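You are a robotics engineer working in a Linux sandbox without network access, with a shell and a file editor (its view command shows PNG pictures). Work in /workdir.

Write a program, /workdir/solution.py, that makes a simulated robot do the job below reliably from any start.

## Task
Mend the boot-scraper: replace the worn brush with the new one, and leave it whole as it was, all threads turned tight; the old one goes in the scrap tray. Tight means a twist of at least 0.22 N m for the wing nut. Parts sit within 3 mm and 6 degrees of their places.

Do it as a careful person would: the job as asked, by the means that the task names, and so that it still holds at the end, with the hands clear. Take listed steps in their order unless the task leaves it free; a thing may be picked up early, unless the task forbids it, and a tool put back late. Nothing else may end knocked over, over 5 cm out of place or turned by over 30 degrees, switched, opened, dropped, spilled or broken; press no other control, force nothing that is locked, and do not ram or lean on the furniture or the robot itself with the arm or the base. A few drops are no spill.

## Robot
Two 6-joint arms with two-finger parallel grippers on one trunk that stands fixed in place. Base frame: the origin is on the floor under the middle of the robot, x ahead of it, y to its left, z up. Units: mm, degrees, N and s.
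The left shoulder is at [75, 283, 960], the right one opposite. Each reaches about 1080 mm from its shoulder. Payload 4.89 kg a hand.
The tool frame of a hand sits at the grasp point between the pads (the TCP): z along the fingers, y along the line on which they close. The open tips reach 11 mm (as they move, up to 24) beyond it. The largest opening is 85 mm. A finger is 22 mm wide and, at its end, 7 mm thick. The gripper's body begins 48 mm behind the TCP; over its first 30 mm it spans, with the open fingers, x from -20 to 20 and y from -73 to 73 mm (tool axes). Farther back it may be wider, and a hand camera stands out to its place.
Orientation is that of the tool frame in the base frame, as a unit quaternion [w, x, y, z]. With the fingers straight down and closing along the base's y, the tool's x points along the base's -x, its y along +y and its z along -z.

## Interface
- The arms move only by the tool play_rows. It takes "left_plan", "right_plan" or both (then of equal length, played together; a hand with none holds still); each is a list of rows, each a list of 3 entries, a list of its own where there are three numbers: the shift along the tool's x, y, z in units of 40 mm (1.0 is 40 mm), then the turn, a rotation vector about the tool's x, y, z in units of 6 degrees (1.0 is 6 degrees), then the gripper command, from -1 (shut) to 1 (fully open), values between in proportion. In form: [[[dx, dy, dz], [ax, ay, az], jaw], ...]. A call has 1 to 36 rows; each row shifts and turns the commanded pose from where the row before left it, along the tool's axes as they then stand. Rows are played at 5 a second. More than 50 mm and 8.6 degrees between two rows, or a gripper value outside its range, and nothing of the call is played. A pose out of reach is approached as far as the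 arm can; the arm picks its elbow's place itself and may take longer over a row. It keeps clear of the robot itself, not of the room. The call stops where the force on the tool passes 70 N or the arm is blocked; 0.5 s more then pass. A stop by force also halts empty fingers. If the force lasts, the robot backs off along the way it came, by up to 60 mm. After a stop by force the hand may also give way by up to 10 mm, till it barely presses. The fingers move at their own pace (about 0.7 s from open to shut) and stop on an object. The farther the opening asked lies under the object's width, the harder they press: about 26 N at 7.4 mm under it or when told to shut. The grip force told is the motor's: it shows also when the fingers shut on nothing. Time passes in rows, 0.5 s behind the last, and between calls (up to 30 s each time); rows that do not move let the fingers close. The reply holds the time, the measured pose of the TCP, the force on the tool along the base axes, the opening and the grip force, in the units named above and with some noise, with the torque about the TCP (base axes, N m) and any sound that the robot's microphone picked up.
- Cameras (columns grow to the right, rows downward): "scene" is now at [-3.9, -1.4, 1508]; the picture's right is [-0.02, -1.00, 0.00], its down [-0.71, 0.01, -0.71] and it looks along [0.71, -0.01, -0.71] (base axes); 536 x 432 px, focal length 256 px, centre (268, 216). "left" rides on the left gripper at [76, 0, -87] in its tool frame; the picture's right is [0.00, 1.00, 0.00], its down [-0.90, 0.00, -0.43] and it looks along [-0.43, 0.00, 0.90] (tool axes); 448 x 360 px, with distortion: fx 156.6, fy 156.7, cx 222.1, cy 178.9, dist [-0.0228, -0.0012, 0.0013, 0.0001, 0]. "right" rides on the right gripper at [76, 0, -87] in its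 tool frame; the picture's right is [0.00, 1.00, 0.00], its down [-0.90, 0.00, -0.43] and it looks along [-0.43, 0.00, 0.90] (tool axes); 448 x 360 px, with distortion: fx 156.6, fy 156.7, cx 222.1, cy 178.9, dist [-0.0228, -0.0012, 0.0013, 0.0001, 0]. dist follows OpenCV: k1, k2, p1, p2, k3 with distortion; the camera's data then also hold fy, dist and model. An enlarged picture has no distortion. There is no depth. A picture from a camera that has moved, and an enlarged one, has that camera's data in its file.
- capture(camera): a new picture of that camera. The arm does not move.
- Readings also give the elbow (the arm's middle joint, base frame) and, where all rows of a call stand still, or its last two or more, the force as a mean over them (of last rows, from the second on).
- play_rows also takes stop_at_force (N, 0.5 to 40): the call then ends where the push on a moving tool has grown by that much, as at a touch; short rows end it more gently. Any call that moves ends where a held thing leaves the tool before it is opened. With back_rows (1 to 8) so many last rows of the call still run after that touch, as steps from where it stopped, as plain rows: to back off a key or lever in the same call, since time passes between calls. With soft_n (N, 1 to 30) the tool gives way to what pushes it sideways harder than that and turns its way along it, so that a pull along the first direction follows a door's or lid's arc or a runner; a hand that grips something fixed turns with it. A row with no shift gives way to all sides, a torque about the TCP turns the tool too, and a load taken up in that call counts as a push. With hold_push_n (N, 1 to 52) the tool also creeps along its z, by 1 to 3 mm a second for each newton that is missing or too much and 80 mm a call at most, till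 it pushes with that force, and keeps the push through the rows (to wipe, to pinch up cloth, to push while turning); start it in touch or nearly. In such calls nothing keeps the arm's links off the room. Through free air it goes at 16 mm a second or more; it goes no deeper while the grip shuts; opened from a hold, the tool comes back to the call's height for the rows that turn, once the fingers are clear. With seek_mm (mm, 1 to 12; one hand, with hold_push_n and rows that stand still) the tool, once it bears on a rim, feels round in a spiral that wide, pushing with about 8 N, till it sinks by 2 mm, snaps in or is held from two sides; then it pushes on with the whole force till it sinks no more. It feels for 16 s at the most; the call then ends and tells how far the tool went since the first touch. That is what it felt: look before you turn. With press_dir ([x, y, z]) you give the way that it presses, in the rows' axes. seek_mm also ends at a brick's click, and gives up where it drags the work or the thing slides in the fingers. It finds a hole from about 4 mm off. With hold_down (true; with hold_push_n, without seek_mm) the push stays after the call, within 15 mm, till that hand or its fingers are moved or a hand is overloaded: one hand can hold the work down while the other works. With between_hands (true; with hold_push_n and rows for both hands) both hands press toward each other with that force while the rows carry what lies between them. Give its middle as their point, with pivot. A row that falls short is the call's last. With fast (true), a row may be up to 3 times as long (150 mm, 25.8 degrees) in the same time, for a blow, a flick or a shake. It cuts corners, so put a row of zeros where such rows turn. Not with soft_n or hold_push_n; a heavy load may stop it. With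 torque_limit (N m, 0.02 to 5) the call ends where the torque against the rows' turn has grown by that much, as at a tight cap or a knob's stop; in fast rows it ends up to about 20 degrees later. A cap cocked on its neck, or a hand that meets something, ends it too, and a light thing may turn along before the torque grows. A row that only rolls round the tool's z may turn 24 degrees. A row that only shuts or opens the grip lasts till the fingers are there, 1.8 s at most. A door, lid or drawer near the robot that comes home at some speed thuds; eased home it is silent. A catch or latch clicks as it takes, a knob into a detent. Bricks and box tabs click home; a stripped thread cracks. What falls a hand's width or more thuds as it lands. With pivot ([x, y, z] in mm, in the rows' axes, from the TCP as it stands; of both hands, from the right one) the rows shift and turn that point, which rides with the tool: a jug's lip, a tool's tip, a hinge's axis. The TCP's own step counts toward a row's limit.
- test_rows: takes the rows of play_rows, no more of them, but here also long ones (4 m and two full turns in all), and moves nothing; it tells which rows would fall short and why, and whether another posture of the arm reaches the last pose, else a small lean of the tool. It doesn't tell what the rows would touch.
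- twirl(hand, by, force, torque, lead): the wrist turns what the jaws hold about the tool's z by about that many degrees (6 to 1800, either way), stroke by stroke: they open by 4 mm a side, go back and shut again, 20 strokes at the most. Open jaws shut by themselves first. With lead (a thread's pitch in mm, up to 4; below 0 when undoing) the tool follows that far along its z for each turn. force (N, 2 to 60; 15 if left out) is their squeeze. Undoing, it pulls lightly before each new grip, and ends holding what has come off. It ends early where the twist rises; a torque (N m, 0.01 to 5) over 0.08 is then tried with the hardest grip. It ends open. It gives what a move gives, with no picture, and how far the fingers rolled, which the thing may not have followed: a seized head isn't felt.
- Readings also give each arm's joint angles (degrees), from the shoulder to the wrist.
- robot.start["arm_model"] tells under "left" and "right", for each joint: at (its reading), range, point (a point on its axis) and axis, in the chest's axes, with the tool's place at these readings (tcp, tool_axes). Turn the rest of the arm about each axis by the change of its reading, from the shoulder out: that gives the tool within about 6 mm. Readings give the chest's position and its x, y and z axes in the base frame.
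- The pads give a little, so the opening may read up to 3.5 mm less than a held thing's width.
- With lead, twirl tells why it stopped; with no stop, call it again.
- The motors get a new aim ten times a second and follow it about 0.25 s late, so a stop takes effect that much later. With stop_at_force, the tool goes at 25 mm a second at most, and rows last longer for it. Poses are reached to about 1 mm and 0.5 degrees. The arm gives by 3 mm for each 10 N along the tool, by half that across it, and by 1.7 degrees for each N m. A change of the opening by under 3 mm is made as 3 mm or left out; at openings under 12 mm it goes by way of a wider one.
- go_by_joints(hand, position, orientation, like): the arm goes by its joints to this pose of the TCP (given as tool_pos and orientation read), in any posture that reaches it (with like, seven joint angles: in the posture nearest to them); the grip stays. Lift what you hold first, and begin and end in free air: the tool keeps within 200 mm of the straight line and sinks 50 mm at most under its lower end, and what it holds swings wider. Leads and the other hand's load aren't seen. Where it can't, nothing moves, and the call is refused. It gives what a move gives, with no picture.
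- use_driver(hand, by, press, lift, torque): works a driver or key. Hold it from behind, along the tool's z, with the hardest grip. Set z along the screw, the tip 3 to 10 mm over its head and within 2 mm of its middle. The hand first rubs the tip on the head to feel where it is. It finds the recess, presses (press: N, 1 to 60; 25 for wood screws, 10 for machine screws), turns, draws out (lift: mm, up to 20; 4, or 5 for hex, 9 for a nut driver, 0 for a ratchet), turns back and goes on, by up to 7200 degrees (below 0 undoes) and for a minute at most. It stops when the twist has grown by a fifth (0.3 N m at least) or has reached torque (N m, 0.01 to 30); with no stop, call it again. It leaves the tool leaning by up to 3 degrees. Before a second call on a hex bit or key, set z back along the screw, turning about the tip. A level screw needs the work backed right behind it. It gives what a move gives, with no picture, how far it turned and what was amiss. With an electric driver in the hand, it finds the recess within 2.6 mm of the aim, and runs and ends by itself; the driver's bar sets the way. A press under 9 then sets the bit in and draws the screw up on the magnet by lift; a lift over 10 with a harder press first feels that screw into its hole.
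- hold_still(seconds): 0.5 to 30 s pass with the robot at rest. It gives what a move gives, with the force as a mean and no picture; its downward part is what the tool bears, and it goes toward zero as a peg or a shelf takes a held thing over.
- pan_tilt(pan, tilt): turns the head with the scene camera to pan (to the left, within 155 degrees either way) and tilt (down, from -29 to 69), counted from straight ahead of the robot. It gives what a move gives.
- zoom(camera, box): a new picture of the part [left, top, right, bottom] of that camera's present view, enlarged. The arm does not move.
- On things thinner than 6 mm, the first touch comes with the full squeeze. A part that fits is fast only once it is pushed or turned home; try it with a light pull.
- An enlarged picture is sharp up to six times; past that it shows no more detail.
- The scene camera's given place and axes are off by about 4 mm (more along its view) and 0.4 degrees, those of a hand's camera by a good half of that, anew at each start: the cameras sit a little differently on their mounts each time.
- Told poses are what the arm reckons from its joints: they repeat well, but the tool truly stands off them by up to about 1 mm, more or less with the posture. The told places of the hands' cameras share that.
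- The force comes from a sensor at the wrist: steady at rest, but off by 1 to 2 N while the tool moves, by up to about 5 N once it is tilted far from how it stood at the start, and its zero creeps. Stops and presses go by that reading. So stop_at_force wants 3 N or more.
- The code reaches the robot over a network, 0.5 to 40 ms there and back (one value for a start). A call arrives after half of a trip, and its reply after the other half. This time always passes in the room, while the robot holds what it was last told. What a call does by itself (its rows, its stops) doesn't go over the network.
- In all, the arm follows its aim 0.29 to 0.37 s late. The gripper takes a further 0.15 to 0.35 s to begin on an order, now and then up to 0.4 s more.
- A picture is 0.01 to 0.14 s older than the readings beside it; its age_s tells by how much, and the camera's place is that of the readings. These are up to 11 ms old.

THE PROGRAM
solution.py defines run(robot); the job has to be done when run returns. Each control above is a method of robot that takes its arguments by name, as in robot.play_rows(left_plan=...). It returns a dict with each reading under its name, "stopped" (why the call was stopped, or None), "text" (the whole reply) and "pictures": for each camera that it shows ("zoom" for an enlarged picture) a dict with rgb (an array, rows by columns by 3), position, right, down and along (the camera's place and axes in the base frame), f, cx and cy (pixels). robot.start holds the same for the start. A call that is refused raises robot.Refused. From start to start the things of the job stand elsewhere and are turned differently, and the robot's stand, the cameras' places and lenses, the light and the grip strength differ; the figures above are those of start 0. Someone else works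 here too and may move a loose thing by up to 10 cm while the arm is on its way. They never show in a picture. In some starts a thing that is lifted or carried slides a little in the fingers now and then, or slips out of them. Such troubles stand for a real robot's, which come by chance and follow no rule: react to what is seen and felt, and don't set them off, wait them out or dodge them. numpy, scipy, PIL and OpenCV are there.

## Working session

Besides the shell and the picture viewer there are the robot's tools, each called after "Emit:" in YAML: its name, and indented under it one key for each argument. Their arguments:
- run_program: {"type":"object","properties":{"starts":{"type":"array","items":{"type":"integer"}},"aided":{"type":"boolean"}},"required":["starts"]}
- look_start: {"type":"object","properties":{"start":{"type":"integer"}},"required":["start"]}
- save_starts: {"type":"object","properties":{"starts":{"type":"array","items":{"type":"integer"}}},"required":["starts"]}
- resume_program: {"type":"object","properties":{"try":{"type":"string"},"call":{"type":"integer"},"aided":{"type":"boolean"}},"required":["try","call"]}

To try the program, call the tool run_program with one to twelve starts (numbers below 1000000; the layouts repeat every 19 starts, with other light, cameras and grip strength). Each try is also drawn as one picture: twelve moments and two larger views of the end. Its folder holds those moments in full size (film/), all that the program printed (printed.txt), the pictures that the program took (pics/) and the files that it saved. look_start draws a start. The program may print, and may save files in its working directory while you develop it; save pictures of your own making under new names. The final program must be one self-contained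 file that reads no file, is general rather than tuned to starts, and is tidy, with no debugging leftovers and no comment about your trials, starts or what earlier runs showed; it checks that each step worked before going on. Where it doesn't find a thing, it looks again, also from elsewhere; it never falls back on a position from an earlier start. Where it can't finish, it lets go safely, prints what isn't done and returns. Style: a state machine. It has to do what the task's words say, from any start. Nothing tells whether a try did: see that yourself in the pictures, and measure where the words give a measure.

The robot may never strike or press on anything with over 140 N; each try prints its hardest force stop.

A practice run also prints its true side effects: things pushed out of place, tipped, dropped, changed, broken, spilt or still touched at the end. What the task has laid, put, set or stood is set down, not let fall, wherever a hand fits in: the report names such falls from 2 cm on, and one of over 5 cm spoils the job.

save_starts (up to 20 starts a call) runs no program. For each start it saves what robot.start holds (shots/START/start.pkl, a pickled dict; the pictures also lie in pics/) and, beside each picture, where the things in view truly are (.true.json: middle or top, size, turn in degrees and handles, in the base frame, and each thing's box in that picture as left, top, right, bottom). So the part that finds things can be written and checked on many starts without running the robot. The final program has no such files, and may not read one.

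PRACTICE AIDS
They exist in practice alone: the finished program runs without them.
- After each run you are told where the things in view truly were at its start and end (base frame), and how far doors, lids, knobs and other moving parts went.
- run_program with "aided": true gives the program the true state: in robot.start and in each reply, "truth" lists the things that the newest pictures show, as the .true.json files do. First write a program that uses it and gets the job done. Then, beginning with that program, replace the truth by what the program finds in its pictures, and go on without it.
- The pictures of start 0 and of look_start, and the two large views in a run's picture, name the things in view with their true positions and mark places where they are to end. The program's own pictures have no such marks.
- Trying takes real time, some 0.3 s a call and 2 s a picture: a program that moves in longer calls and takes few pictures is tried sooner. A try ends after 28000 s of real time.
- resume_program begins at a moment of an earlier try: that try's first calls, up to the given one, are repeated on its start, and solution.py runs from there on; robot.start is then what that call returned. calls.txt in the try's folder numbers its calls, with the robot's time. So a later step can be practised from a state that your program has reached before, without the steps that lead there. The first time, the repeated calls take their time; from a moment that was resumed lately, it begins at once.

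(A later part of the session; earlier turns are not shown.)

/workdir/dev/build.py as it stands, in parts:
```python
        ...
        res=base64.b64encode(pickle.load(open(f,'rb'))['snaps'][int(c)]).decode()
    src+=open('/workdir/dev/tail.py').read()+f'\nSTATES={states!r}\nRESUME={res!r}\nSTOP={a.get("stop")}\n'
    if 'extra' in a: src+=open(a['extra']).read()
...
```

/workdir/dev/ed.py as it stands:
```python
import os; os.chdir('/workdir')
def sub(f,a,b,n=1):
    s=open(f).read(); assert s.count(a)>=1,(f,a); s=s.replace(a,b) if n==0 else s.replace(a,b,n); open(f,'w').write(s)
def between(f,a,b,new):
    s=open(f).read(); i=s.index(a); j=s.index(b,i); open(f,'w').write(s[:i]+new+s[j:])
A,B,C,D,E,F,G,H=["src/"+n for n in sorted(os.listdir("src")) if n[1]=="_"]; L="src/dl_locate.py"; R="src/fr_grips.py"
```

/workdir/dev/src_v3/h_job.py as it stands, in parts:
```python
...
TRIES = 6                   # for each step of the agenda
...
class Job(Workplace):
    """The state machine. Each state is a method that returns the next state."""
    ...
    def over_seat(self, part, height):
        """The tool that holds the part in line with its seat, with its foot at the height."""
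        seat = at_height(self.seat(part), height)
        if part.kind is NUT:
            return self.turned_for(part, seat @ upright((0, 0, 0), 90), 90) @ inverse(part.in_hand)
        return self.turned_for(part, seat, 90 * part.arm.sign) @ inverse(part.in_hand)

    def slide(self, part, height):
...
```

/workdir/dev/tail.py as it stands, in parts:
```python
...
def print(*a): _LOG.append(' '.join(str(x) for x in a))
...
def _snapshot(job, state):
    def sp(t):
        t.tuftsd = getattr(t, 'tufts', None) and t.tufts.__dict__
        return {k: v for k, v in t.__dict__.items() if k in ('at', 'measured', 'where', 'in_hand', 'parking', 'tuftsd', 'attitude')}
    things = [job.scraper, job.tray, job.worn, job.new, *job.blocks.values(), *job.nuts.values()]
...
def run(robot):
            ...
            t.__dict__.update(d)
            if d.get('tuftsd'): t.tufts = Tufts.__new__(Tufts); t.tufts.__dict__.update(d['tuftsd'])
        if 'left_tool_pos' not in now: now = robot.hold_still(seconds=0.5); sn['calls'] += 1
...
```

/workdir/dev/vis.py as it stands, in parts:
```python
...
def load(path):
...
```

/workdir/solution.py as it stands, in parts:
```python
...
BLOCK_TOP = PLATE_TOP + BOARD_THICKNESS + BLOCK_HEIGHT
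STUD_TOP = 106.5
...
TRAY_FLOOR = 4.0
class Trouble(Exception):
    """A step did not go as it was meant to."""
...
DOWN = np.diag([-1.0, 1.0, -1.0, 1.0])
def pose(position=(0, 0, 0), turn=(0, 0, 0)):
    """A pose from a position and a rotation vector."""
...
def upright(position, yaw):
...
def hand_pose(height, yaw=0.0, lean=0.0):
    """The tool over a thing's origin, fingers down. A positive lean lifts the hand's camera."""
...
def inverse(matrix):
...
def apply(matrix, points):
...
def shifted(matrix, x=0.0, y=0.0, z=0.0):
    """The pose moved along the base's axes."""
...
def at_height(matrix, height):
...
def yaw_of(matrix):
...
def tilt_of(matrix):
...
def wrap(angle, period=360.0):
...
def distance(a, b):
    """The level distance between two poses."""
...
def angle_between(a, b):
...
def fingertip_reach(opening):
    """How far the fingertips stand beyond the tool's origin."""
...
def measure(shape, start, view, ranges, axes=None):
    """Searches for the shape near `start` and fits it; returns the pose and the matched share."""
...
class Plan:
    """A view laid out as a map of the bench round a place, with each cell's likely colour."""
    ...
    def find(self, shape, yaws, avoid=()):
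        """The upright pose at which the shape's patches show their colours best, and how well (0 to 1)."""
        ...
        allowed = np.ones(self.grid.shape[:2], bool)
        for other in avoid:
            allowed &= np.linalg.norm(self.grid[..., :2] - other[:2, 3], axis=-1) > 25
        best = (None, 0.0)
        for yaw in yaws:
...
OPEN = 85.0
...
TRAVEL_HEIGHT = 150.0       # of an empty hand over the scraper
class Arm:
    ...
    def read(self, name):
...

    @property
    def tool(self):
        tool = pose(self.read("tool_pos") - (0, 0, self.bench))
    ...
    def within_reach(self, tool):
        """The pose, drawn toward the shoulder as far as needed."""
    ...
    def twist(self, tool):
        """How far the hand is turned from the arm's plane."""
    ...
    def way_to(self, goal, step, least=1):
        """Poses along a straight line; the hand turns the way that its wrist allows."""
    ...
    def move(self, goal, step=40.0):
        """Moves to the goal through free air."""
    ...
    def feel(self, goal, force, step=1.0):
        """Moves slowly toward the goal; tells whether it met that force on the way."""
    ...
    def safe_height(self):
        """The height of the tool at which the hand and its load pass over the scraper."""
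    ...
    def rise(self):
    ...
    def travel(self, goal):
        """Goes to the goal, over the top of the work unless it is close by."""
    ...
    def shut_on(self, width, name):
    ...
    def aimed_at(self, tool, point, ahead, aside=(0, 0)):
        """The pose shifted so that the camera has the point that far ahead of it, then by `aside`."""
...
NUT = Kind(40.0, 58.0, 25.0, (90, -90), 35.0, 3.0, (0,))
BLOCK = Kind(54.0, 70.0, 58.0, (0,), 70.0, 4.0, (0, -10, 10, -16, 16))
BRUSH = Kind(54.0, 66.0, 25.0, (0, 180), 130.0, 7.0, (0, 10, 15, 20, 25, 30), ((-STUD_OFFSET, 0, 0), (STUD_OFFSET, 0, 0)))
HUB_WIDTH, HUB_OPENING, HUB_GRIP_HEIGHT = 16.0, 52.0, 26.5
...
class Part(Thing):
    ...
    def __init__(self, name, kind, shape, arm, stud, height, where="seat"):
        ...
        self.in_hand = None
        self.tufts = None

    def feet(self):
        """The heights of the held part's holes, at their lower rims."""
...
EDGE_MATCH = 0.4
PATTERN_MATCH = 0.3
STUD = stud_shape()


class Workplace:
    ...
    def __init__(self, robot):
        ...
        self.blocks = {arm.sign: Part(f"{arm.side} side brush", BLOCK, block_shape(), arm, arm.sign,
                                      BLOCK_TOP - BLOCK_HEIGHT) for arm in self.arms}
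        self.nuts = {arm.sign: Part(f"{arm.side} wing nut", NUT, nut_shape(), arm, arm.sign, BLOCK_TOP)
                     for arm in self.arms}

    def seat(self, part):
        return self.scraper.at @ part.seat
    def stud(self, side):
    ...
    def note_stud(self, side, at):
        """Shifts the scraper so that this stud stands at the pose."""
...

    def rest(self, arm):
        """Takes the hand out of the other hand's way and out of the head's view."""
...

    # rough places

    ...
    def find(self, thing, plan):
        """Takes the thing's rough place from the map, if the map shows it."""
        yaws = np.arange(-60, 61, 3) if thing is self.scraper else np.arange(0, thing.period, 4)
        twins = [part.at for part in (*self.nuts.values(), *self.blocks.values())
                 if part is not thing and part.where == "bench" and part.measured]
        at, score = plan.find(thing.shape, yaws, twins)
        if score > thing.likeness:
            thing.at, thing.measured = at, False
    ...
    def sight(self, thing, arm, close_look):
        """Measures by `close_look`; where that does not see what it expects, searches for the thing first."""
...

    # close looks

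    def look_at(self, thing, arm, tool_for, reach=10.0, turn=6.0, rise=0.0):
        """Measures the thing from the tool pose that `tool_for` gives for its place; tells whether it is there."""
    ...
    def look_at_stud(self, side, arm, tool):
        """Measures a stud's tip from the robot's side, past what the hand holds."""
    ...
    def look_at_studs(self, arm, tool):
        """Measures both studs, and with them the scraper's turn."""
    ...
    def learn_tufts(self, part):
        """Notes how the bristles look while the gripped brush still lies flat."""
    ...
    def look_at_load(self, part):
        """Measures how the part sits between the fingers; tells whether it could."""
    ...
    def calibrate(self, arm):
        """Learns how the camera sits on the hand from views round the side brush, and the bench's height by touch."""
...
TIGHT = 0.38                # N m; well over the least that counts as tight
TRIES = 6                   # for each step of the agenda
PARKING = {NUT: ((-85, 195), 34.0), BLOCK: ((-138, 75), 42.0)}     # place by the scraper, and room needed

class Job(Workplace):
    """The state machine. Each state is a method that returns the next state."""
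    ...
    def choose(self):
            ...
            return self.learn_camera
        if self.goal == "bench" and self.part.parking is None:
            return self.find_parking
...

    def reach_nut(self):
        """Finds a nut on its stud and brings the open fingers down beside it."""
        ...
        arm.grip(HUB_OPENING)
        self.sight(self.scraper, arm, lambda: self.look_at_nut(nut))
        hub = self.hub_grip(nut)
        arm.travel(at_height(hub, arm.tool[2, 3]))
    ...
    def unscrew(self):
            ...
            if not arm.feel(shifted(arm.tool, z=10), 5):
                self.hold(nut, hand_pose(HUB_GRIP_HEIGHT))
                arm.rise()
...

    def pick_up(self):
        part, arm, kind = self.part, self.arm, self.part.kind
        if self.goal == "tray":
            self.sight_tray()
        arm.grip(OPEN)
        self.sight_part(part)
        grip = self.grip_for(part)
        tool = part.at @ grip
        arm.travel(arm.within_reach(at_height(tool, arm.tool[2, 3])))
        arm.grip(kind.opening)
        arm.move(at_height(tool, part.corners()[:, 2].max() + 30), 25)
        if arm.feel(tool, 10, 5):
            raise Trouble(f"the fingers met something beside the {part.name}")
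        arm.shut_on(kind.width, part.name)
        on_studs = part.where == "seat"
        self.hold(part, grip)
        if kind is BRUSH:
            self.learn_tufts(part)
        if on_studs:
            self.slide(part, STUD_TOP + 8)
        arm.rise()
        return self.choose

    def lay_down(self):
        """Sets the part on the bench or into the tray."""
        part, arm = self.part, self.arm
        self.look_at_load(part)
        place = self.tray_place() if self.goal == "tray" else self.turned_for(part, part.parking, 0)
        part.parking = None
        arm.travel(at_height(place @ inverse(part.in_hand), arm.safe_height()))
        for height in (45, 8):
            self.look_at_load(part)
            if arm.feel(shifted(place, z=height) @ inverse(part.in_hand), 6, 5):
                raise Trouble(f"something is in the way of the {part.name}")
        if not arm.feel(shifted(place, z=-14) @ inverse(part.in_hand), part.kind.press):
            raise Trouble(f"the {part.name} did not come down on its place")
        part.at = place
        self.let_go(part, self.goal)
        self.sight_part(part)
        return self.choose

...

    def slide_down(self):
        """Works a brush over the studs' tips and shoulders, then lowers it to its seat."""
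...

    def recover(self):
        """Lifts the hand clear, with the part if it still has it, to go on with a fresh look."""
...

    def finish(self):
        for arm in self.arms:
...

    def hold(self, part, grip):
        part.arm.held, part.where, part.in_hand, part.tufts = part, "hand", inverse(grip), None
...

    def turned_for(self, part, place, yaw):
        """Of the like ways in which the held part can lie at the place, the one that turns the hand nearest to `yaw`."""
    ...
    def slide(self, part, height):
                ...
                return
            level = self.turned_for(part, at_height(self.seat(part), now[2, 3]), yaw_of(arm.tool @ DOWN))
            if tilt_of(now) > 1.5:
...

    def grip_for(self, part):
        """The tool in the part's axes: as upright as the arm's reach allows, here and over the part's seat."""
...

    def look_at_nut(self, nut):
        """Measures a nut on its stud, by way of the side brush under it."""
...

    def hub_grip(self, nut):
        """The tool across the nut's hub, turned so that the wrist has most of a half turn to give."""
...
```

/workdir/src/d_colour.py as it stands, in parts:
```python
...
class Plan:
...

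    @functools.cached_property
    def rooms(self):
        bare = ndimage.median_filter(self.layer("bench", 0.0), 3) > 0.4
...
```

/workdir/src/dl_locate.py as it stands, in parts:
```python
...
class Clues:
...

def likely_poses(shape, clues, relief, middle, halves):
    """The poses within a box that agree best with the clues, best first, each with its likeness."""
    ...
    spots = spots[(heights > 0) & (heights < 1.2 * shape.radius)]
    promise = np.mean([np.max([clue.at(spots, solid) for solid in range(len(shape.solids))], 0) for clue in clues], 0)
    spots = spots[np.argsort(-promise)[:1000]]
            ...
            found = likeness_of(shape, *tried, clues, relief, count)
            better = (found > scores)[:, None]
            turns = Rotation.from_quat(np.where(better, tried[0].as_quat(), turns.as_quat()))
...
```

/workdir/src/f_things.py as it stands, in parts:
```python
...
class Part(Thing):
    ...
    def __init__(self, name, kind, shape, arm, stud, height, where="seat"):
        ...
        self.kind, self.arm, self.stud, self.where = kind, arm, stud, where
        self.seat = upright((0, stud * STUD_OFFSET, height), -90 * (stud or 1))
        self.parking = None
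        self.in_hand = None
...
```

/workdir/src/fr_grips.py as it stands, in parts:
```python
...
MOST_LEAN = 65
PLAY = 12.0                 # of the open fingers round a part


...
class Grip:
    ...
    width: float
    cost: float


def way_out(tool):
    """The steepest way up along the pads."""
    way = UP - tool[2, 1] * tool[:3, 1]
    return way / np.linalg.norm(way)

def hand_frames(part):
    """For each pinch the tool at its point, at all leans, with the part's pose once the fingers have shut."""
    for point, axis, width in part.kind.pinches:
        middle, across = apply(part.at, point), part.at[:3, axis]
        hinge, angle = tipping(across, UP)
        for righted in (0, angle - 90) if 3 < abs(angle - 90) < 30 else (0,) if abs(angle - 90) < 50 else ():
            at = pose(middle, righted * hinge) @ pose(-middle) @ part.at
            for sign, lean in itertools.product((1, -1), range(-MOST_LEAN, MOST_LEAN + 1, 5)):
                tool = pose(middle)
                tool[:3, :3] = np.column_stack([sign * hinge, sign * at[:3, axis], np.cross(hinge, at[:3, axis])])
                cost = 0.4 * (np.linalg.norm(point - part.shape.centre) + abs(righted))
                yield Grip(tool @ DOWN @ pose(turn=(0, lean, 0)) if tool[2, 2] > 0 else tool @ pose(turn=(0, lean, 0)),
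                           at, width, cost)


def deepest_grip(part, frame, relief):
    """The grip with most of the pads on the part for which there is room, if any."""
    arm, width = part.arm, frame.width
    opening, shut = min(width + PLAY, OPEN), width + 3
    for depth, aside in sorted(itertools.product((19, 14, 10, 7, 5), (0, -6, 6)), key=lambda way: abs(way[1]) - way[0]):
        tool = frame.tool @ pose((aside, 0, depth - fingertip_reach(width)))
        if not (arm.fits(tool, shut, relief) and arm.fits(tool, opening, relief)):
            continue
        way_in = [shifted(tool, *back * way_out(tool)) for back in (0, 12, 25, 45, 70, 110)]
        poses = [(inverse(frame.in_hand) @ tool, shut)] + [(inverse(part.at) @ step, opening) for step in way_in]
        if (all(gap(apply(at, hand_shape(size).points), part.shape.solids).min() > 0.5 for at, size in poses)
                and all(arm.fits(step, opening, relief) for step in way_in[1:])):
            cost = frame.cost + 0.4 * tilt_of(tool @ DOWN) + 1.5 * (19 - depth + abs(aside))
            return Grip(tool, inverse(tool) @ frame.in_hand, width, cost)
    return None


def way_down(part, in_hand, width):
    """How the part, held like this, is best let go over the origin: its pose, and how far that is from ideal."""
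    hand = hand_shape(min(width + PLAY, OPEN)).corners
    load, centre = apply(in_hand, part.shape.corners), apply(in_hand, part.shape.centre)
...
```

```bash
cd /workdir && python3 - <<'E'
exec(open('dev/ed.py').read())
between(R,'def hand_frames(part):','def way_down','''def hand_frames(part):
    """The tool at each pinch's point, at all leans. A pinch that is nearly level may also be taken level."""
    for point, axis, width in part.kind.pinches:
        middle = apply(part.at, point)
        hinge, angle = tipping(part.at[:3, axis], UP)
        slope = angle - 90
        for righted in [0] * int(abs(slope) < 50) + [slope] * int(3 < abs(slope) < 30):
            at = pose(middle, righted * hinge) @ pose(-middle) @ part.at
            for sign, lean in itertools.product((1, -1), range(-60, 61, 6)):
                tool = pose(middle)
                tool[:3, :3] = np.column_stack([-sign * hinge, sign * at[:3, axis], np.cross(at[:3, axis], hinge)])
                tool = tool @ pose(turn=(0, lean, 0))
                cost = 0.4 * (np.linalg.norm(point - part.shape.centre) + abs(righted) + tilt_of(tool @ DOWN))
                yield Grip(tool, inverse(tool) @ at, width, cost)


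def deepest_grip(part, frame, relief):
    """The frame, shifted to get as much of the pads on the part as there is room for; None if there is none."""
    arm, width, opening = part.arm, frame.width, frame.opening
    for depth, aside in sorted(itertools.product((19, 14, 10, 7, 5), (0, -6, 6)), key=lambda way: abs(way[1]) - way[0]):
        shift = pose((aside, 0, depth - fingertip_reach(width)))
        tool = frame.tool @ shift
        if arm.fits(tool, width, relief) and arm.reaches(tool) and arm.reaches(at_height(tool, 170)):
            way_in = [shifted(tool, *back * way_out(tool)) for back in (0, 12, 25, 45, 70, 110)]
            hands = [(inverse(frame.in_hand) @ shift, width + 3)] + [(inverse(part.at) @ at, opening) for at in way_in]
            if (all(arm.fits(at, opening, relief) for at in way_in) and
                    all(gap(apply(at, hand_shape(size).points), part.shape.solids).min() > 0.5 for at, size in hands)):
                return Grip(tool, inverse(shift) @ frame.in_hand, width, frame.cost + 1.5 * (19 - depth + abs(aside)))
    return None


''')
sub(R,'''    cost: float
''','''    cost: float

    @property
    def opening(self):
        return min(self.width + 12, OPEN)
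''')
sub(R,'PLAY = 12.0                 # of the open fingers round a part\n','')
sub(R,'def way_down(part, in_hand, width):','def way_down(part, grip):')
sub(R,'    hand = hand_shape(min(width + PLAY, OPEN)).corners','    in_hand, hand = grip.in_hand, hand_shape(grip.opening).corners')
open(R,'a').write('''def makeshift_grips(part, relief):
    """The grips in which the part can be taken and let go again, the best first; close ones by chance."""
    grips = filter(None, (deepest_grip(part, frame, relief) for frame in hand_frames(part)))
    rated = [(grip.cost + way_down(part, grip)[1] + RANDOM.uniform(0, 6), grip) for grip in grips]
    return [grip for cost, grip in sorted(rated, key=lambda pair: pair[0]) if cost < np.inf]


''')
sub(B,'''    @property
    def points(self):''','''    @functools.cached_property
    def points(self):''')
sub(B,'''    @property
    def centre(self):''','''    @functools.cached_property
    def centre(self):''')
sub(B,'''    @property
    def radius(self):''','''    @functools.cached_property
    def radius(self):''')
sub(B,'''    @property
    def girths(self):''','''    @functools.cached_property
    def girths(self):''')

# ---- sight
sub(G,'''    def seat(self, part):''','''        self.parts = [self.worn, self.new, *self.blocks.values(), *self.nuts.values()]

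    def seat(self, part):''')
sub(G,'for arm in self.arms}\n\n        self.parts','for arm in self.arms}\n        self.parts')
between(G,'    def rest(self, arm):','    # rough places','''    def on_a_stud(self, part):
        holes = apply(part.at, part.kind.holes)
        return any(np.hypot(*(hole - self.stud(side)[:3, 3])[:2]) < 5 and hole[2] < STUD_TOP + 1
                   for hole in holes for side in (1, -1)) and tilt_of(part.at) < 10

    def relief(self, without, swell=3):
        """The relief of all that is known to stand on the bench, but for one part."""
        known = [(thing.shape, thing.at) for thing in (self.scraper, self.tray)]
        known += [(part.shape, self.seat(part) if part.where == "seat" else part.at)
                  for part in self.parts if part is not without and part.where in ("seat", "bench", "tray")]
        return Relief(known, swell)

    def overreach(self, arm, tool):
        """How far the arm gets into the space behind the scraper, where other things stand."""
        x, y, z = apply(inverse(self.scraper.at), np.vstack(
            [apply(tool, hand_shape(OPEN).corners)] + [middle + (radius, 0, 0) for middle, radius, _ in arm.joints(tool)])).T
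        return float(((x - 95 - 0.25 * z) * (np.abs(y) < 330) * (z < 340)).max().clip(0))

    def rest(self, arm):
        """Takes the hand out of the other hand's way and out of the head's view; a load stays over the bench."""
        if not arm.resting:
            x, y = (480, 0) if self.scraper.at is None else (480, self.scraper.at[1, 3])
            if arm.held:
                arm.travel(shifted(arm.tool, *((self.scraper.at[0, 3] - 80, y + arm.sign * 420, 200) - arm.tool[:3, 3])))
            else:
                arm.travel(pose((x, y + arm.sign * 420, 0)) @ hand_pose(340))
            arm.resting = True

''')
between(G,'        twins = [part.at','        if score > thing.likeness','        at, score = plan.find(thing.shape, yaws)\n')
sub(G,'''    # close looks
''','''    # lost parts

    def views_of(self, arm, middle, halves, places, height):
        """Pictures of a box from places round it, with the empty hand."""
        corners = middle + np.array(list(itertools.product((-1, 1), repeat=3))) * halves
        views = []
        for x, y in middle[:2] + places:
            arm.travel(arm.within_reach(pose((min(x + 76, self.scraper.at[0, 3] + 30), y, 0)) @ hand_pose(height)))
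            views.append(arm.look(corners))
        return views

    def guesses(self, part, relief):
        """Poses at which a lost part may lie: on its studs, then by its colours in ever wider views."""
        arm, shape, last = part.arm, part.shape, apply(part.at, part.shape.centre)
        if part.kind is BRUSH and distance(part.at, self.seat(part)) < 20:
            yield self.seat(part)
        for shift in ((0, 0), (-30, 280 * arm.sign), (-30, -280 * arm.sign), (-60, 0)):
            middle, halves = np.array([*last[:2] + shift, 60]), np.array([230, 230, 60])
            views = self.views_of(arm, middle, halves, [(-120, 110), (-120, -110), (0, 0)], max(arm.safe_height(), 230))
            clues, tried = [Clues(view, shape, relief) for view in views], []
            for _ in range(2):
                at, likeness = likely_poses(shape, clues, relief, middle, halves, tried)[0]
                if likeness > 0:
                    tried.append(apply(at, shape.centre))
                    yield at

    def make_out(self, part, guess, relief):
        """Looks closely for the part about the guess; returns its pose if it is there."""
        arm, shape, middle = part.arm, part.shape, apply(guess, part.shape.centre)
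        corners = apply(guess, shape.corners)
        height = max(corners[:, 2].max() + 50, 160)
        views = self.views_of(arm, middle, np.ptp(corners, axis=0) / 2 + 12, [(0, -110), (-130, 0), (0, 110)], height)
        at, matched = fit_freely(shape, guess, views)
        if part.kind is BRUSH and matched > 0.55 and distance(at, self.seat(part)) < 4 and tilt_of(at) < 7:
            return at
        clues = [Clues(view, shape, relief) for view in views]
        starts = likely_poses(shape, clues, relief, middle, 0.5 * shape.radius + 8)[::3]
        fits = [(at, matched)] + [fit_freely(shape, start, views) for start, _ in starts]
        poses, matches = np.array([at for at, _ in fits]), np.array([matched for _, matched in fits])
        merits = matches + likeness_of(shape, Rotation.from_matrix(poses[:, :3, :3]), (poses @ [*shape.centre, 1])[:, :3],
                                       clues, relief, 400)
        return poses[merits.argmax()] if merits.max() > FOUND else None

    # close looks
''')
sub(G,'PATTERN_MATCH = 0.3\n','PATTERN_MATCH = 0.3\nFOUND = 0.65                # of edges and colours together\n')
sub(L,'def likely_poses(shape, clues, relief, middle, halves):','def likely_poses(shape, clues, relief, middle, halves, avoid=()):')
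sub(L,'''    promise = np.mean(''','''    for other in avoid:
        spots = spots[np.linalg.norm(spots - other, axis=1) > 1.5 * shape.radius + 10]
    promise = np.mean(''')
sub(L,'''            better = (found > scores)[:, None]''','''            for other in avoid:
                found[np.linalg.norm(tried[1] - other, axis=1) < shape.radius] = -np.inf
            better = (found > scores)[:, None]''')

# ---- job
between(H,'TRIES = 6','class Job','''TRIES = 10                  # for each step of the agenda


''')
between(H,'        if self.goal == "bench" and self.part.parking is None:','    def reach_nut','''        where = self.part.where
        self.arm.tallest = self.part.top()
        if where == "lost":
            return self.search
        if where in ("bench", "astray") and self.grip_for(self.part, self.part.at) is None:
            return self.take_anyhow
        if (self.goal == "bench" or where == "askew") and self.part.parking is None:
            return self.find_parking
        if where == "askew":
            return self.set_right
        if where == "hand":
            return self.put_on if self.goal == "seat" else self.lay_down
        if self.part.kind is NUT and where in ("seat", "thread"):
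            return self.reach_nut
        return self.pick_up

    def learn_camera(self):
        """Calibrates the hand's camera, and measures with it what lies on its side of the bench."""
        arm = self.arm
        if arm is self.new.arm:
            self.calibrate(arm)
            self.sight(self.new, arm, lambda: self.look_at(self.new, arm, lambda: self.over(self.new, 200)))
        else:
            self.calibrate(arm)
            self.sight_tray()
        return self.choose

    def find_parking(self):
        part = self.part
        for plan in self.bench_plans(part):
            part.parking = self.parking_for(part, plan, part.grip if part.where == "askew" else None)
            if part.parking is not None:
                return self.choose
        raise Trouble(f"there is no bare place for the {part.name}")

''')
sub(H,'''        self.sight(self.scraper, arm, lambda: self.look_at_nut(nut))
        hub''','''        self.sight_nut(nut)
        hub''')
between(H,'    def pick_up(self):','    def slide_down','''    def pick_up(self):
        """Takes an upright part in its usual grip, after a look at where it is to go."""
        part, arm, kind = self.part, self.arm, self.part.kind
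        arm.grip(OPEN)
        if self.goal == "tray":
            self.sight_tray()
        elif self.goal == "seat" and not self.on_a_stud(part):
            self.sight_studs(part, hand_pose(TRAVEL_HEIGHT, 90 * arm.sign * (part.kind is BRUSH)))
        self.sight_part(part)
        grip = self.grip_for(part, part.at)
        if grip is None:
            return self.choose
        tool = part.at @ grip
        arm.travel(arm.within_reach(at_height(tool, arm.tool[2, 3])))
        arm.grip(kind.opening)
        arm.move(at_height(tool, part.corners()[:, 2].max() + 30), 25)
        self.take(part, tool, inverse(grip), kind.width)
        if kind is BRUSH:
            self.learn_tufts(part)
        if self.on_a_stud(part):
            self.slide(part, STUD_TOP + 8)
        arm.rise()
        return self.choose

    def lay_down(self):
        """Sets the part on the bench or into the tray."""
        part, arm = self.part, self.arm
        self.look_at_load(part)
        place = self.tray_place() if self.goal == "tray" else self.turned_for(part, part.parking, 0)
        arm.travel(at_height(place @ inverse(part.in_hand), arm.safe_height()))
        self.set_down(part, place, self.goal)
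        self.sight_part(part)
        return self.choose

    def put_on(self):
        """Brings the part over its stud or studs."""
        part, arm = self.part, self.arm
        if part.kind is BRUSH:
            self.swing(self.seat(part), 90 * arm.sign)
        arm.travel(self.over_seat(part, STUD_TOP + 9))
        if not self.look_at_load(part):
            raise Trouble(f"the {part.name} cannot be made out between the fingers")
        part.at = self.seat(part)
        return self.start_thread if part.kind is NUT else self.slide_down

''')
sub(H,'''        self.sight(self.scraper, arm, lambda: self.look_at_nut(nut))
        if nut.at''','''        self.sight_nut(nut)
        if nut.at''')
between(H,'    def recover(self):','    def finish','''    def search(self):
        """Looks for a part that has fallen or is not where it was left."""
        part, arm = self.part, self.arm
        arm.grip(OPEN)
        relief = self.relief(part, 1)
        for guess in self.guesses(part, relief):
            at = self.make_out(part, guess, relief)
            if at is not None:
                part.at, part.where = at, "astray"
                if part.kind is NUT and self.on_a_stud(part) and at[2, 3] < STUD_TOP - 2.5:
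                    part.where = "thread"
                elif tilt_of(at) < 5 and at[2, 3] < 2.5:
                    part.at = at_height(levelled(at), 0)
                    part.where = "bench" if distance(at, self.usual_parking(part)) < 40 else "astray"
                return self.choose
        print(f"The {part.name} is not to be found.")
        return self.give_up

    def take_anyhow(self):
        """Takes a part that the usual grip cannot, in a way that lets it be set down better."""
        part, arm = self.part, self.arm
        self.troubles += 1
        grips = makeshift_grips(part, self.relief(part), lambda tool: self.overreach(arm, tool))
        for plan in self.bench_plans(part) if grips else ():
            for part.grip in grips[:8]:
                part.parking = self.parking_for(part, plan, part.grip)
                if part.parking is not None:
                    tool = part.grip.tool
                    arm.grip(part.grip.opening)
                    arm.travel(shifted(tool, *70 * way_out(tool)))
                    self.take(part, tool, part.grip.in_hand, part.grip.width)
                    part.where = "askew"
                    if arm.feel(shifted(arm.tool, z=45), 15, 4):
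                        raise Trouble(f"the {part.name} is caught on something")
                    return self.choose
        part.where = "lost"
        raise Trouble(f"the fingers cannot get at the {part.name}")

    def set_right(self):
        """Lets a part in a makeshift grip settle on the bench, to be looked at afresh."""
        part, arm = self.part, self.arm
        arm.travel(shifted(part.parking @ inverse(part.in_hand), z=60))
        self.set_down(part, part.parking, "lost")
        return self.choose

    def recover(self):
        """Lifts the hand clear, with the part if it still has it, to go on with a fresh look."""
        part, arm = self.part, self.arm
        if self.scraper.at is None or self.tray.at is None or self.new.at is None:
            return self.survey
        part.parking = None
        if not arm.held:
            arm.grip(min(max(arm.opening, arm.width + 20), OPEN))
        elif part.where == "hand":
            self.look_at_load(part)
            part.at = arm.tool @ part.in_hand
            if self.on_a_stud(part):
                self.slide(part, STUD_TOP + 8)
        arm.feel(arm.within_reach(at_height(arm.tool, max(arm.safe_height(), arm.tool[2, 3]))), 15, 5)
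        if part.where == "hand" and self.goal == "seat":
            self.sight_studs(part, at_height(self.over_seat(part, 0), arm.safe_height()))
        return self.choose

    def give_up(self):
        """Sets down what is held, takes the hands away and tells what is left."""
        for arm in self.arms:
            try:
                if arm.held:
                    arm.travel(shifted(arm.tool, *(self.usual_parking(arm.held)[:2, 3] - arm.tool[:2, 3])))
                    arm.feel(at_height(arm.tool, 10), 4, 3)
                    self.let_go(arm.held, "lost")
                self.rest(arm)
            except Trouble as trouble:
                print(f"give_up: {trouble}")
        print("Not done: " + "; ".join(f"{part.name} to the {goal}" for part, goal in self.agenda))

''')
between(H,'    def hold(self, part, grip):','    def turned_for','''    def hold(self, part, in_hand):
        part.arm.held, part.arm.tallest = part, STUD_TOP
        part.where, part.in_hand, part.tufts = "hand", in_hand, None

    def take(self, part, tool, in_hand, width):
        """Brings the open fingers down round the part and shuts them. If that fails, the part counts as lost."""
        if part.where != "seat":
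            part.where = "lost"
        if part.arm.feel(tool, 10, 5) and np.linalg.norm(part.arm.tool[:3, 3] - tool[:3, 3]) > 2.5:
            raise Trouble(f"the fingers met something beside the {part.name}")
        part.arm.shut_on(width, part.name)
        self.hold(part, in_hand)

    def set_down(self, part, place, where):
        arm = part.arm
        for height in (45, 8):
            if part.where == "hand":
                self.look_at_load(part)
            if arm.feel(shifted(place, z=height) @ inverse(part.in_hand), 6, 5):
                raise Trouble(f"something is in the way of the {part.name}")
        if not arm.feel(shifted(place, z=-14) @ inverse(part.in_hand), part.kind.press):
            raise Trouble(f"the {part.name} did not come down on its place")
        part.at, part.parking = place, None
        self.let_go(part, where)

    def let_go(self, part, where):
        arm = part.arm
        opening = part.grip.opening if part.where == "askew" else part.kind.opening
        arm.held, part.where = None, where
        arm.grip(opening)
        arm.move(arm.within_reach(shifted(arm.tool, *max(part.kind.hover, 35) * way_out(arm.tool))), 25)

''')
sub(H,'self.hold(nut, hand_pose(HUB_GRIP_HEIGHT))','self.hold(nut, inverse(hand_pose(HUB_GRIP_HEIGHT)))')
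sub(H,'at_height(self.seat(part), now[2, 3]), yaw_of','at_height(levelled(part.at), now[2, 3]), yaw_of')
between(H,'    def grip_for(self, part):','    def look_at_nut','''    def grip_for(self, part, at, relief=None):
        """The usual grip on the part at a pose, as the tool in the part's axes; None if that cannot be taken.

        It is as upright as the arm's reach allows, there and over the part's seat.
        """
        arm, kind = part.arm, part.kind
        if tilt_of(at) > 10:
            return None
        lift, relief = STUD_TOP + 9, relief or self.relief(part)
        yaws = sorted(kind.grip_yaws, key=lambda yaw: abs(wrap(yaw_of(at) + yaw - 20 * arm.sign)))
        for lean, yaw in itertools.product(kind.leans, yaws):
            grip = hand_pose(kind.grip_height, yaw, lean)
            places = [at, at_height(at, lift)]
            if self.goal == "seat" and kind is not NUT:
                seat = at_height(self.seat(part), lift)
                places.append(seat if kind is BLOCK else seat @ upright((0, 0, 0), 90 + 90 * arm.sign - yaw))
            if all(arm.reaches(place @ grip) for place in places) and (
                    distance(at, self.seat(part)) < 5 or arm.fits(at @ grip, kind.opening, relief)):
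                return grip
        return None

    def usual_parking(self, part):
        x, y = part.kind.parking
        turn = yaw_of(part.seat) if part.kind is BLOCK else 0
        return self.scraper.at @ upright((x, y * part.arm.sign, 0), turn)

    def bench_plans(self, part):
        """Maps of the bench round the part's usual parking place."""
        arm, wish = part.arm, self.usual_parking(part)[:3, 3]
        for aside in ((0, 0), (-30, 100 * arm.sign), (-60, -60 * arm.sign)):
            tool = at_height(arm.tool if arm.held else hand_pose(0), max(arm.safe_height(), 150 + part.shape.radius))
            arm.travel(arm.aimed_at(tool, wish, 40, aside))
            yield Plan(arm.look(), wish[:2], (240, 300), 2.5)

    def parking_for(self, part, plan, grip):
        """The part's pose at the bare place nearest to its usual one, for the usual or a makeshift grip."""
        arm, relief, wish = part.arm, self.relief(part), self.usual_parking(part)
        if grip:
            lying, room = way_down(part, grip)[0], part.kind.room + 15
            ways = sorted((upright((0, 0, 0), yaw) @ lying for yaw in range(0, 360, 20)),
                          key=lambda way: 0.1 * abs(arm.twist(pose(wish[:3, 3]) @ way @ inverse(grip.in_hand)))
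                          - 10 * way[:2, 2] @ (-0.5, arm.sign))
        else:
            ways, room = [upright((0, 0, 0), yaw_of(wish))], part.kind.room
        x, y = (np.arange(-150, 31, 5), np.arange(-400, 401, 5))
        shifts = np.array([(dx, dy, 0) for dx in x for dy in y])
        spots = wish[:3, 3] + shifts[np.argsort(np.linalg.norm(shifts, axis=1))]
        spots = spots[spots[:, 0] > self.scraper.at[0, 3] - 150]
        outlines = [apply(way, part.shape.points[::max(1, len(part.shape.points) // 200)]) for way in ways]
        bare = np.stack([plan.room(spots[:, None] + outline).min(1) >= room for outline in outlines], 1)
        for spot, way in np.argwhere(bare)[:600]:
            at = pose(spots[spot]) @ ways[way]
            if grip and not self.can_let_go(arm, at, grip, relief):
                continue
            settled = at_height(levelled(at), 0)
            if part.kind is BLOCK and self.new.where == "bench" and distance(at, self.new.at) < 113:
                continue
            if tilt_of(at) > 50 or self.grip_for(part, settled, relief) is not None:
                return at
        return None

    def can_let_go(self, arm, at, grip, relief):
        tool = at @ inverse(grip.in_hand)
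        way = arm.way_to(at_height(tool, 170), 60, start=at_height(grip.tool, 170))
        return (arm.fits(shifted(tool, z=3), grip.opening, relief) and all(arm.reaches(step) for step in [tool, *way])
                and self.overreach(arm, tool) == 0
                and max(self.overreach(arm, step) for step in way) <= self.overreach(arm, at_height(grip.tool, 170)))

    def swing(self, place, yaw):
        """Turns a held brush for the place, beside the scraper and clear of whatever stands behind it."""
        part, arm = self.part, self.arm
        tool = at_height(self.turned_for(part, place, yaw) @ inverse(part.in_hand), arm.safe_height())
        if angle_between(tool, arm.tool) > 15:
            arm.travel(shifted(arm.tool, x=min(self.scraper.at[0, 3] - 10 - arm.tool[0, 3], 0)))
            arm.move(arm.within_reach(shifted(tool, *(arm.tool[:2, 3] - tool[:2, 3]))))

    def over(self, thing, height):
        return pose((*thing.at[:2, 3], 0)) @ hand_pose(height)

    def sight_part(self, part):
        """Measures a part on its seat or elsewhere; one that is not where it should be counts as lost."""
        arm, seated = part.arm, part.where == "seat"

        def look():
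            part.at = self.seat(part) if seated else part.at
            grip = self.grip_for(part, part.at)
            grip = hand_pose(part.kind.grip_height, part.kind.grip_yaws[0]) if grip is None else grip
            return self.look_at(part, arm, lambda: shifted(part.at @ grip, z=part.kind.hover))

        if seated and part.kind is BRUSH:
            self.sight_studs(part, hand_pose(TRAVEL_HEIGHT, 90 * arm.sign))
            part.at = self.seat(part)
        elif seated:
            self.sight(self.scraper, arm, look)
            self.note_stud(part.stud, part.at)
        elif not look():
            part.where = "lost"
            raise Trouble(f"the {part.name} is not where it was left")

    def sight_studs(self, part, tool):
        arm = part.arm
        self.sight(self.scraper, arm,
                   lambda: self.look_at_stud(part.stud, arm, tool) if part.stud else self.look_at_studs(arm, tool))

    def sight_tray(self):
        tray, arm = self.tray, self.arm
        self.sight(tray, arm, lambda: self.look_at(tray, arm, lambda: self.over(tray, 230), reach=14))

    def tray_place(self):
        """Where the worn brush is to lie; the tray is measured again from over it, before the brush is turned."""
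        part, arm, tray = self.part, self.arm, self.tray
        self.sight(tray, arm, lambda: self.look_at(
            tray, arm, lambda: shifted(arm.tool, *(tray.at[:2, 3] - (arm.tool @ part.in_hand)[:2, 3])), reach=14))
        return self.turned_for(part, at_height(tray.at, TRAY_FLOOR), 0)

''')
between(H,'    def look_at_nut','    def hub_grip','''    def sight_nut(self, nut):
        """Measures a nut on its stud, by way of the side brush under it."""
        arm, block = nut.arm, self.blocks[nut.stud]

        def look():
            block.at = self.seat(block)
            tool = arm.tool if distance(arm.tool, block.at) < 20 else self.over(block, 0)
            return self.look_at(block, arm, lambda: shifted(tool, *(at_height(block.at, 160)[:3, 3] - tool[:3, 3])))

        self.sight(self.scraper, arm, look)
        start = at_height(block.at, BLOCK_TOP + 3)
        view = arm.look(apply(start, nut.shape.corners), 10)
        nut.at, matched = measure(nut.shape, start, view, (2.5, 2.5, 3.5, 0, 0, 90))
        if matched < EDGE_MATCH:
            nut.where = "lost"
            raise Trouble(f"the {nut.name} is not on its stud")
        self.note_stud(nut.stud, nut.at)

''')
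sub(R,'def makeshift_grips(part, relief):','def makeshift_grips(part, relief, overreach):')
sub(R,'way_down(part, grip)[1] + RANDOM','way_down(part, grip)[1] + 3 * overreach(grip.tool) + RANDOM')
sub(F,'''        self.tufts = None

''','''        self.grip = None
        self.tufts = None

    def top(self):
        """How high the work may stand, with this part wherever it is."""
        if self.where == "lost":
            return max(2 * self.shape.radius, STUD_TOP + 2 * self.shape.centre[2])
        return max(self.corners()[:, 2].max() if self.where == "astray" else 0, STUD_TOP)

''')
sub('dev/tail.py',"'tuftsd', 'attitude')","'tuftsd', 'gripd')")
sub('dev/tail.py',"        return {k: v for k, v in t.__dict__","        t.gripd = getattr(t, 'grip', None) and t.grip.__dict__\n        return {k: v for k, v in t.__dict__")
sub('dev/tail.py',"            if d.get('tuftsd')","            if d.get('gripd'): t.grip = Grip(**d['gripd'])\n            if d.get('tuftsd')")
E
python3 dev/build.py final && python3 -m pyflakes solution.py 2>&1 | head
```

```text
1905 lines
python3.13: No module named pyflakes
```

```bash
cd /workdir && python3 - <<'E'
exec(open('dev/ed.py').read())
sub(H,'''            self.sight_studs(part, hand_pose(TRAVEL_HEIGHT, 90 * arm.sign * (part.kind is BRUSH)))
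''','''            self.sight_studs(part)
''')
sub(H,'''            self.sight_studs(part, at_height(self.over_seat(part, 0), arm.safe_height()))
''','''            self.sight_studs(part)
''')
sub(H,'''            self.sight_studs(part, hand_pose(TRAVEL_HEIGHT, 90 * arm.sign))
''','''            self.sight_studs(part)
''')
sub(H,'''    def sight_studs(self, part, tool):
        arm = part.arm
''','''    def sight_studs(self, part):
        """Measures the part's stud or studs, with the hand turned as it is for putting the part on."""
        arm = part.arm
        tool = at_height(self.over_seat(part, 0) if arm.held else hand_pose(0, part.hand_yaw), arm.safe_height())
''')
sub(H,'''        if part.kind is NUT:
            return self.turned_for(part, seat @ upright((0, 0, 0), 90), 90) @ inverse(part.in_hand)
        return self.turned_for(part, seat, 90 * part.arm.sign) @ inverse(part.in_hand)
''','''        return self.turned_for(part, seat, part.hand_yaw) @ inverse(part.in_hand)
''')
sub(H,'''        seat = at_height(self.seat(part), height)
        return self.turned_for(part, seat, part.hand_yaw)''','''        return self.turned_for(part, at_height(self.seat(part), height), part.hand_yaw)''')
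sub(F,'''-90 * (stud or 1))
''','''0 if kind is NUT else -90 * (stud or 1))
        self.hand_yaw = {NUT: 90, BLOCK: -90 * stud, BRUSH: 90 * arm.sign}[kind]     # over the seat
''')
sub(H,'self.swing(self.seat(part), 90 * arm.sign)','self.swing(part)')
between(H,'    def swing(self, place, yaw):','        if angle_between(tool, arm.tool) > 15','''    def swing(self, part):
        """Turns a held brush for its seat, beside the scraper and clear of whatever stands behind it."""
        arm = part.arm
        tool = self.over_seat(part, STUD_TOP + 9)
''')
sub(H,'''        for arm in self.arms:
            if arm is not self.arm:''','''        if self.troubles >= TRIES:
            return self.give_up
        for arm in self.arms:
            if arm is not self.arm:''')
sub(H,'''        if grip is None:
            return self.choose
''','''        if grip is None:
            raise Trouble(f"the usual grip on the {part.name} cannot be taken")
''')
sub(H,'''        turn = yaw_of(part.seat) if part.kind is BLOCK else 0
        return self.scraper.at @ upright((x, y * part.arm.sign, 0), turn)''','''        return self.scraper.at @ upright((x, y * part.arm.sign, 0), yaw_of(part.seat))''')
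E
grep -n "PARKING\|upright((0, 0, 0), yaw_of(self.scraper" dev/src_v3/h_job.py
cat > dev/mock.py <<'E'
import sys; sys.path.insert(0,'/workdir/dev')
from common import *
class Rob:
    def __init__(s,n): s.start=pickle.load(open(f'/workdir/shots/{n}/start.pkl','rb'))
def job_of(n):
    j=Job(Rob(n)); g={t['name']:t for t in json.load(open(f'/workdir/shots/{n}/pics/000_scene.true.json'))['things']}
    X,Y=g['worn brush']['centre'][:2]; nb=g['new brush']
    j.scraper.at=pose((X,Y,0)); j.tray.at=pose((X+20,Y+300,0)); j.new.at=upright((*nb['centre'][:2],0),nb['yaw']); return j
def fake_plan(j,part,extra=()):
    rel=j.relief(part,1); rel=Relief(rel.known+list(extra),3); wish=j.usual_parking(part)[:2,3]
    p=Plan.__new__(Plan); p.cell=2.5
    lines=[c+np.arange(-h,h+1e-6,2.5) for c,h in zip(wish,(240,300))]; p.grid=np.stack(np.meshgrid(*lines,[0.0],indexing='ij'),-1)[:,:,0]
    loc=p.grid-j.scraper.at[:3,3]
    bare=(rel.clearance(p.grid)>=0)&(loc[...,0]>-190)&(np.abs(loc[...,1])<600)&~((loc[...,0]>130)&(np.abs(loc[...,1])<230))
    p.layers={('bench',0.0):bare.astype(np.float32)}; return p
def lean(g): return None if g is None else (round(yaw_of(g@DOWN)),round(tilt_of(g@DOWN)))
if __name__=='__main__':
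  for n in range(19):
    j=job_of(n); o=j.scraper.at[:3,3]; out=[n,o[:2],j.new.at[:2,3]-o[:2],round(yaw_of(j.new.at))]; t=time.process_time()
    while j.agenda:
        p=j.part
        if p.where=='seat': p.at=j.seat(p)
        g=j.grip_for(p,p.at)
        if j.goal=='bench':
            at=j.parking_for(p,fake_plan(j,p),None); out.append(at is not None and (at[:2,3]-o[:2]).astype(int)); p.at=at
        if j.goal=='tray': p.at=at_height(j.tray.at,4); out.append('tray%d'%p.arm.spare_reach(at_height(j.tray.at,115)@hand_pose(25,0,lean(g)[1])))
        if p.kind is not NUT or g is None: out.append(lean(g))
        p.where=j.goal; j.agenda.pop(0)
    print(*out,'%.1f'%(time.process_time()-t))
E
python3 dev/mock.py | sed 's/  */ /g'
```

```text
5:PARKING = {NUT: ((-85, 195), 34.0), BLOCK: ((-138, 75), 42.0)}     # place by the scraper, and room needed
81:        (x, y), room = PARKING[part.kind]
82:        turned = upright((0, 0, 0), yaw_of(self.scraper.at if part.kind is NUT else self.seat(part)))
0 [785. 100.] [ -76. -388.] 103 [-65 200] [ -65 -200] [ 0 -196] (0, 0) [ 0 196] (0, 0) tray163 (180, 0) (180, 0) (0, 0) (0, 0) 0.3
1 [785. -50.] [ 109. -256.] 91 [-65 200] [ -65 -200] [ 0 -201] (0, 0) [ 0 201] (0, 0) tray144 (180, 0) (180, 0) (0, 0) (0, 0) 0.2
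2 [ 735. -100.] [ 20. -422.] -99 [-65 200] [ -65 -200] [ 0 -196] (0, 0) [ 0 196] (0, 0) tray179 (180, 0) (0, 0) (0, 0) (0, 0) 0.2
3 [885. 50.] [ -2. -245.] 176 [-65 200] [ -65 -185] [-125 -181] (0, 10) [ 0 201] (0, 0) tray16 (180, 10) None (0, 10) (0, 0) 0.2
4 [685. 0.] [ 36. -276.] 24 [-65 200] [ -65 -200] [-120 -171] (0, 0) [ 0 196] (0, 0) tray251 (180, 0) (0, 0) (0, 0) (0, 0) 0.2
5 [ 735. -100.] [ -43. -273.] -13 [-65 200] [ -65 -200] [-120 -171] (0, 0) [ 0 196] (0, 0) tray179 (180, 0) (0, 0) (0, 0) (0, 0) 0.2
6 [ 785. -100.] [ 26. -340.] -164 [-65 200] [ -65 -200] [ 0 -196] (0, 0) [ 0 196] (0, 0) tray132 (180, 0) (180, 0) (0, 0) (0, 0) 0.2
7 [685. 0.] [ 14. -292.] -92 [-65 200] [ -65 -200] [-120 -171] (0, 0) [ 0 196] (0, 0) tray251 (180, 0) (0, 0) (0, 0) (0, 0) 0.2
8 [785. -50.] [ -17. -284.] -128 [-65 200] [ -65 -200] [-120 -171] (0, 0) [ 0 201] (0, 0) tray144 (180, 0) (180, 0) (0, 0) (0, 0) 0.2
9 [735. 0.] [ 71. -295.] -7 [-65 200] [ -65 -200] [ 0 -196] (0, 0) [ 0 196] (0, 0) tray202 (180, 0) (0, 0) (0, 0) (0, 0) 0.2
10 [785. -50.] [ -41. -347.] -29 [-65 200] [ -65 -200] [ 0 -201] (0, 0) [ 0 201] (0, 0) tray144 (180, 0) (0, 0) (0, 0) (0, 0) 0.2
11 [835. 100.] [ 47. -354.] -150 [-65 200] [ -65 -200] [ 0 -196] (0, 0) [ 0 196] (0, 0) tray114 (180, 0) (0, 15) (0, 0) (0, 0) 0.2
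12 [685. -50.] [ -44. -390.] -147 [-65 200] [ -65 -200] [ 0 -201] (0, 0) [ 0 201] (0, 0) tray240 (180, 0) (180, 0) (0, 0) (0, 0) 0.2
13 [735. 100.] [ -5. -294.] -92 [-65 200] [ -70 -190] [-110 -246] (0, 0) [ 0 196] (0, 0) tray212 (180, 0) (0, 0) (0, 0) (0, 0) 0.2
14 [685. 100.] [ 55. -370.] 116 [-65 200] [ -65 -200] [ 0 -196] (0, 0) [ 0 196] (0, 0) tray261 (180, 0) (180, 0) (0, 0) (0, 0) 0.2
15 [785. 0.] [ 36. -299.] 84 [-65 200] [ -65 -200] [ -75 -261] (0, 0) [ 0 196] (0, 0) tray154 (180, 0) (180, 0) (0, 0) (0, 0) 0.2
16 [ 785. -100.] [ -13. -232.] 178 [-65 200] [ -65 -175] [-125 -171] (0, 0) [ 0 196] (0, 0) tray132 (180, 0) (180, 0) (0, 0) (0, 0) 0.3
17 [785. 0.] [ 80. -232.] -159 [-65 200] [ -65 -200] [ -85 -261] (0, 0) [ 0 196] (0, 0) tray154 (180, 0) (180, 0) (0, 0) (0, 0) 0.2
18 [835. 0.] [ -24. -298.] -100 [-65 200] [ -75 -190] [-125 -156] (0, 0) [ 0 196] (0, 0) tray105 (180, 0) (0, 0) (0, 0) (0, 0) 0.3
```

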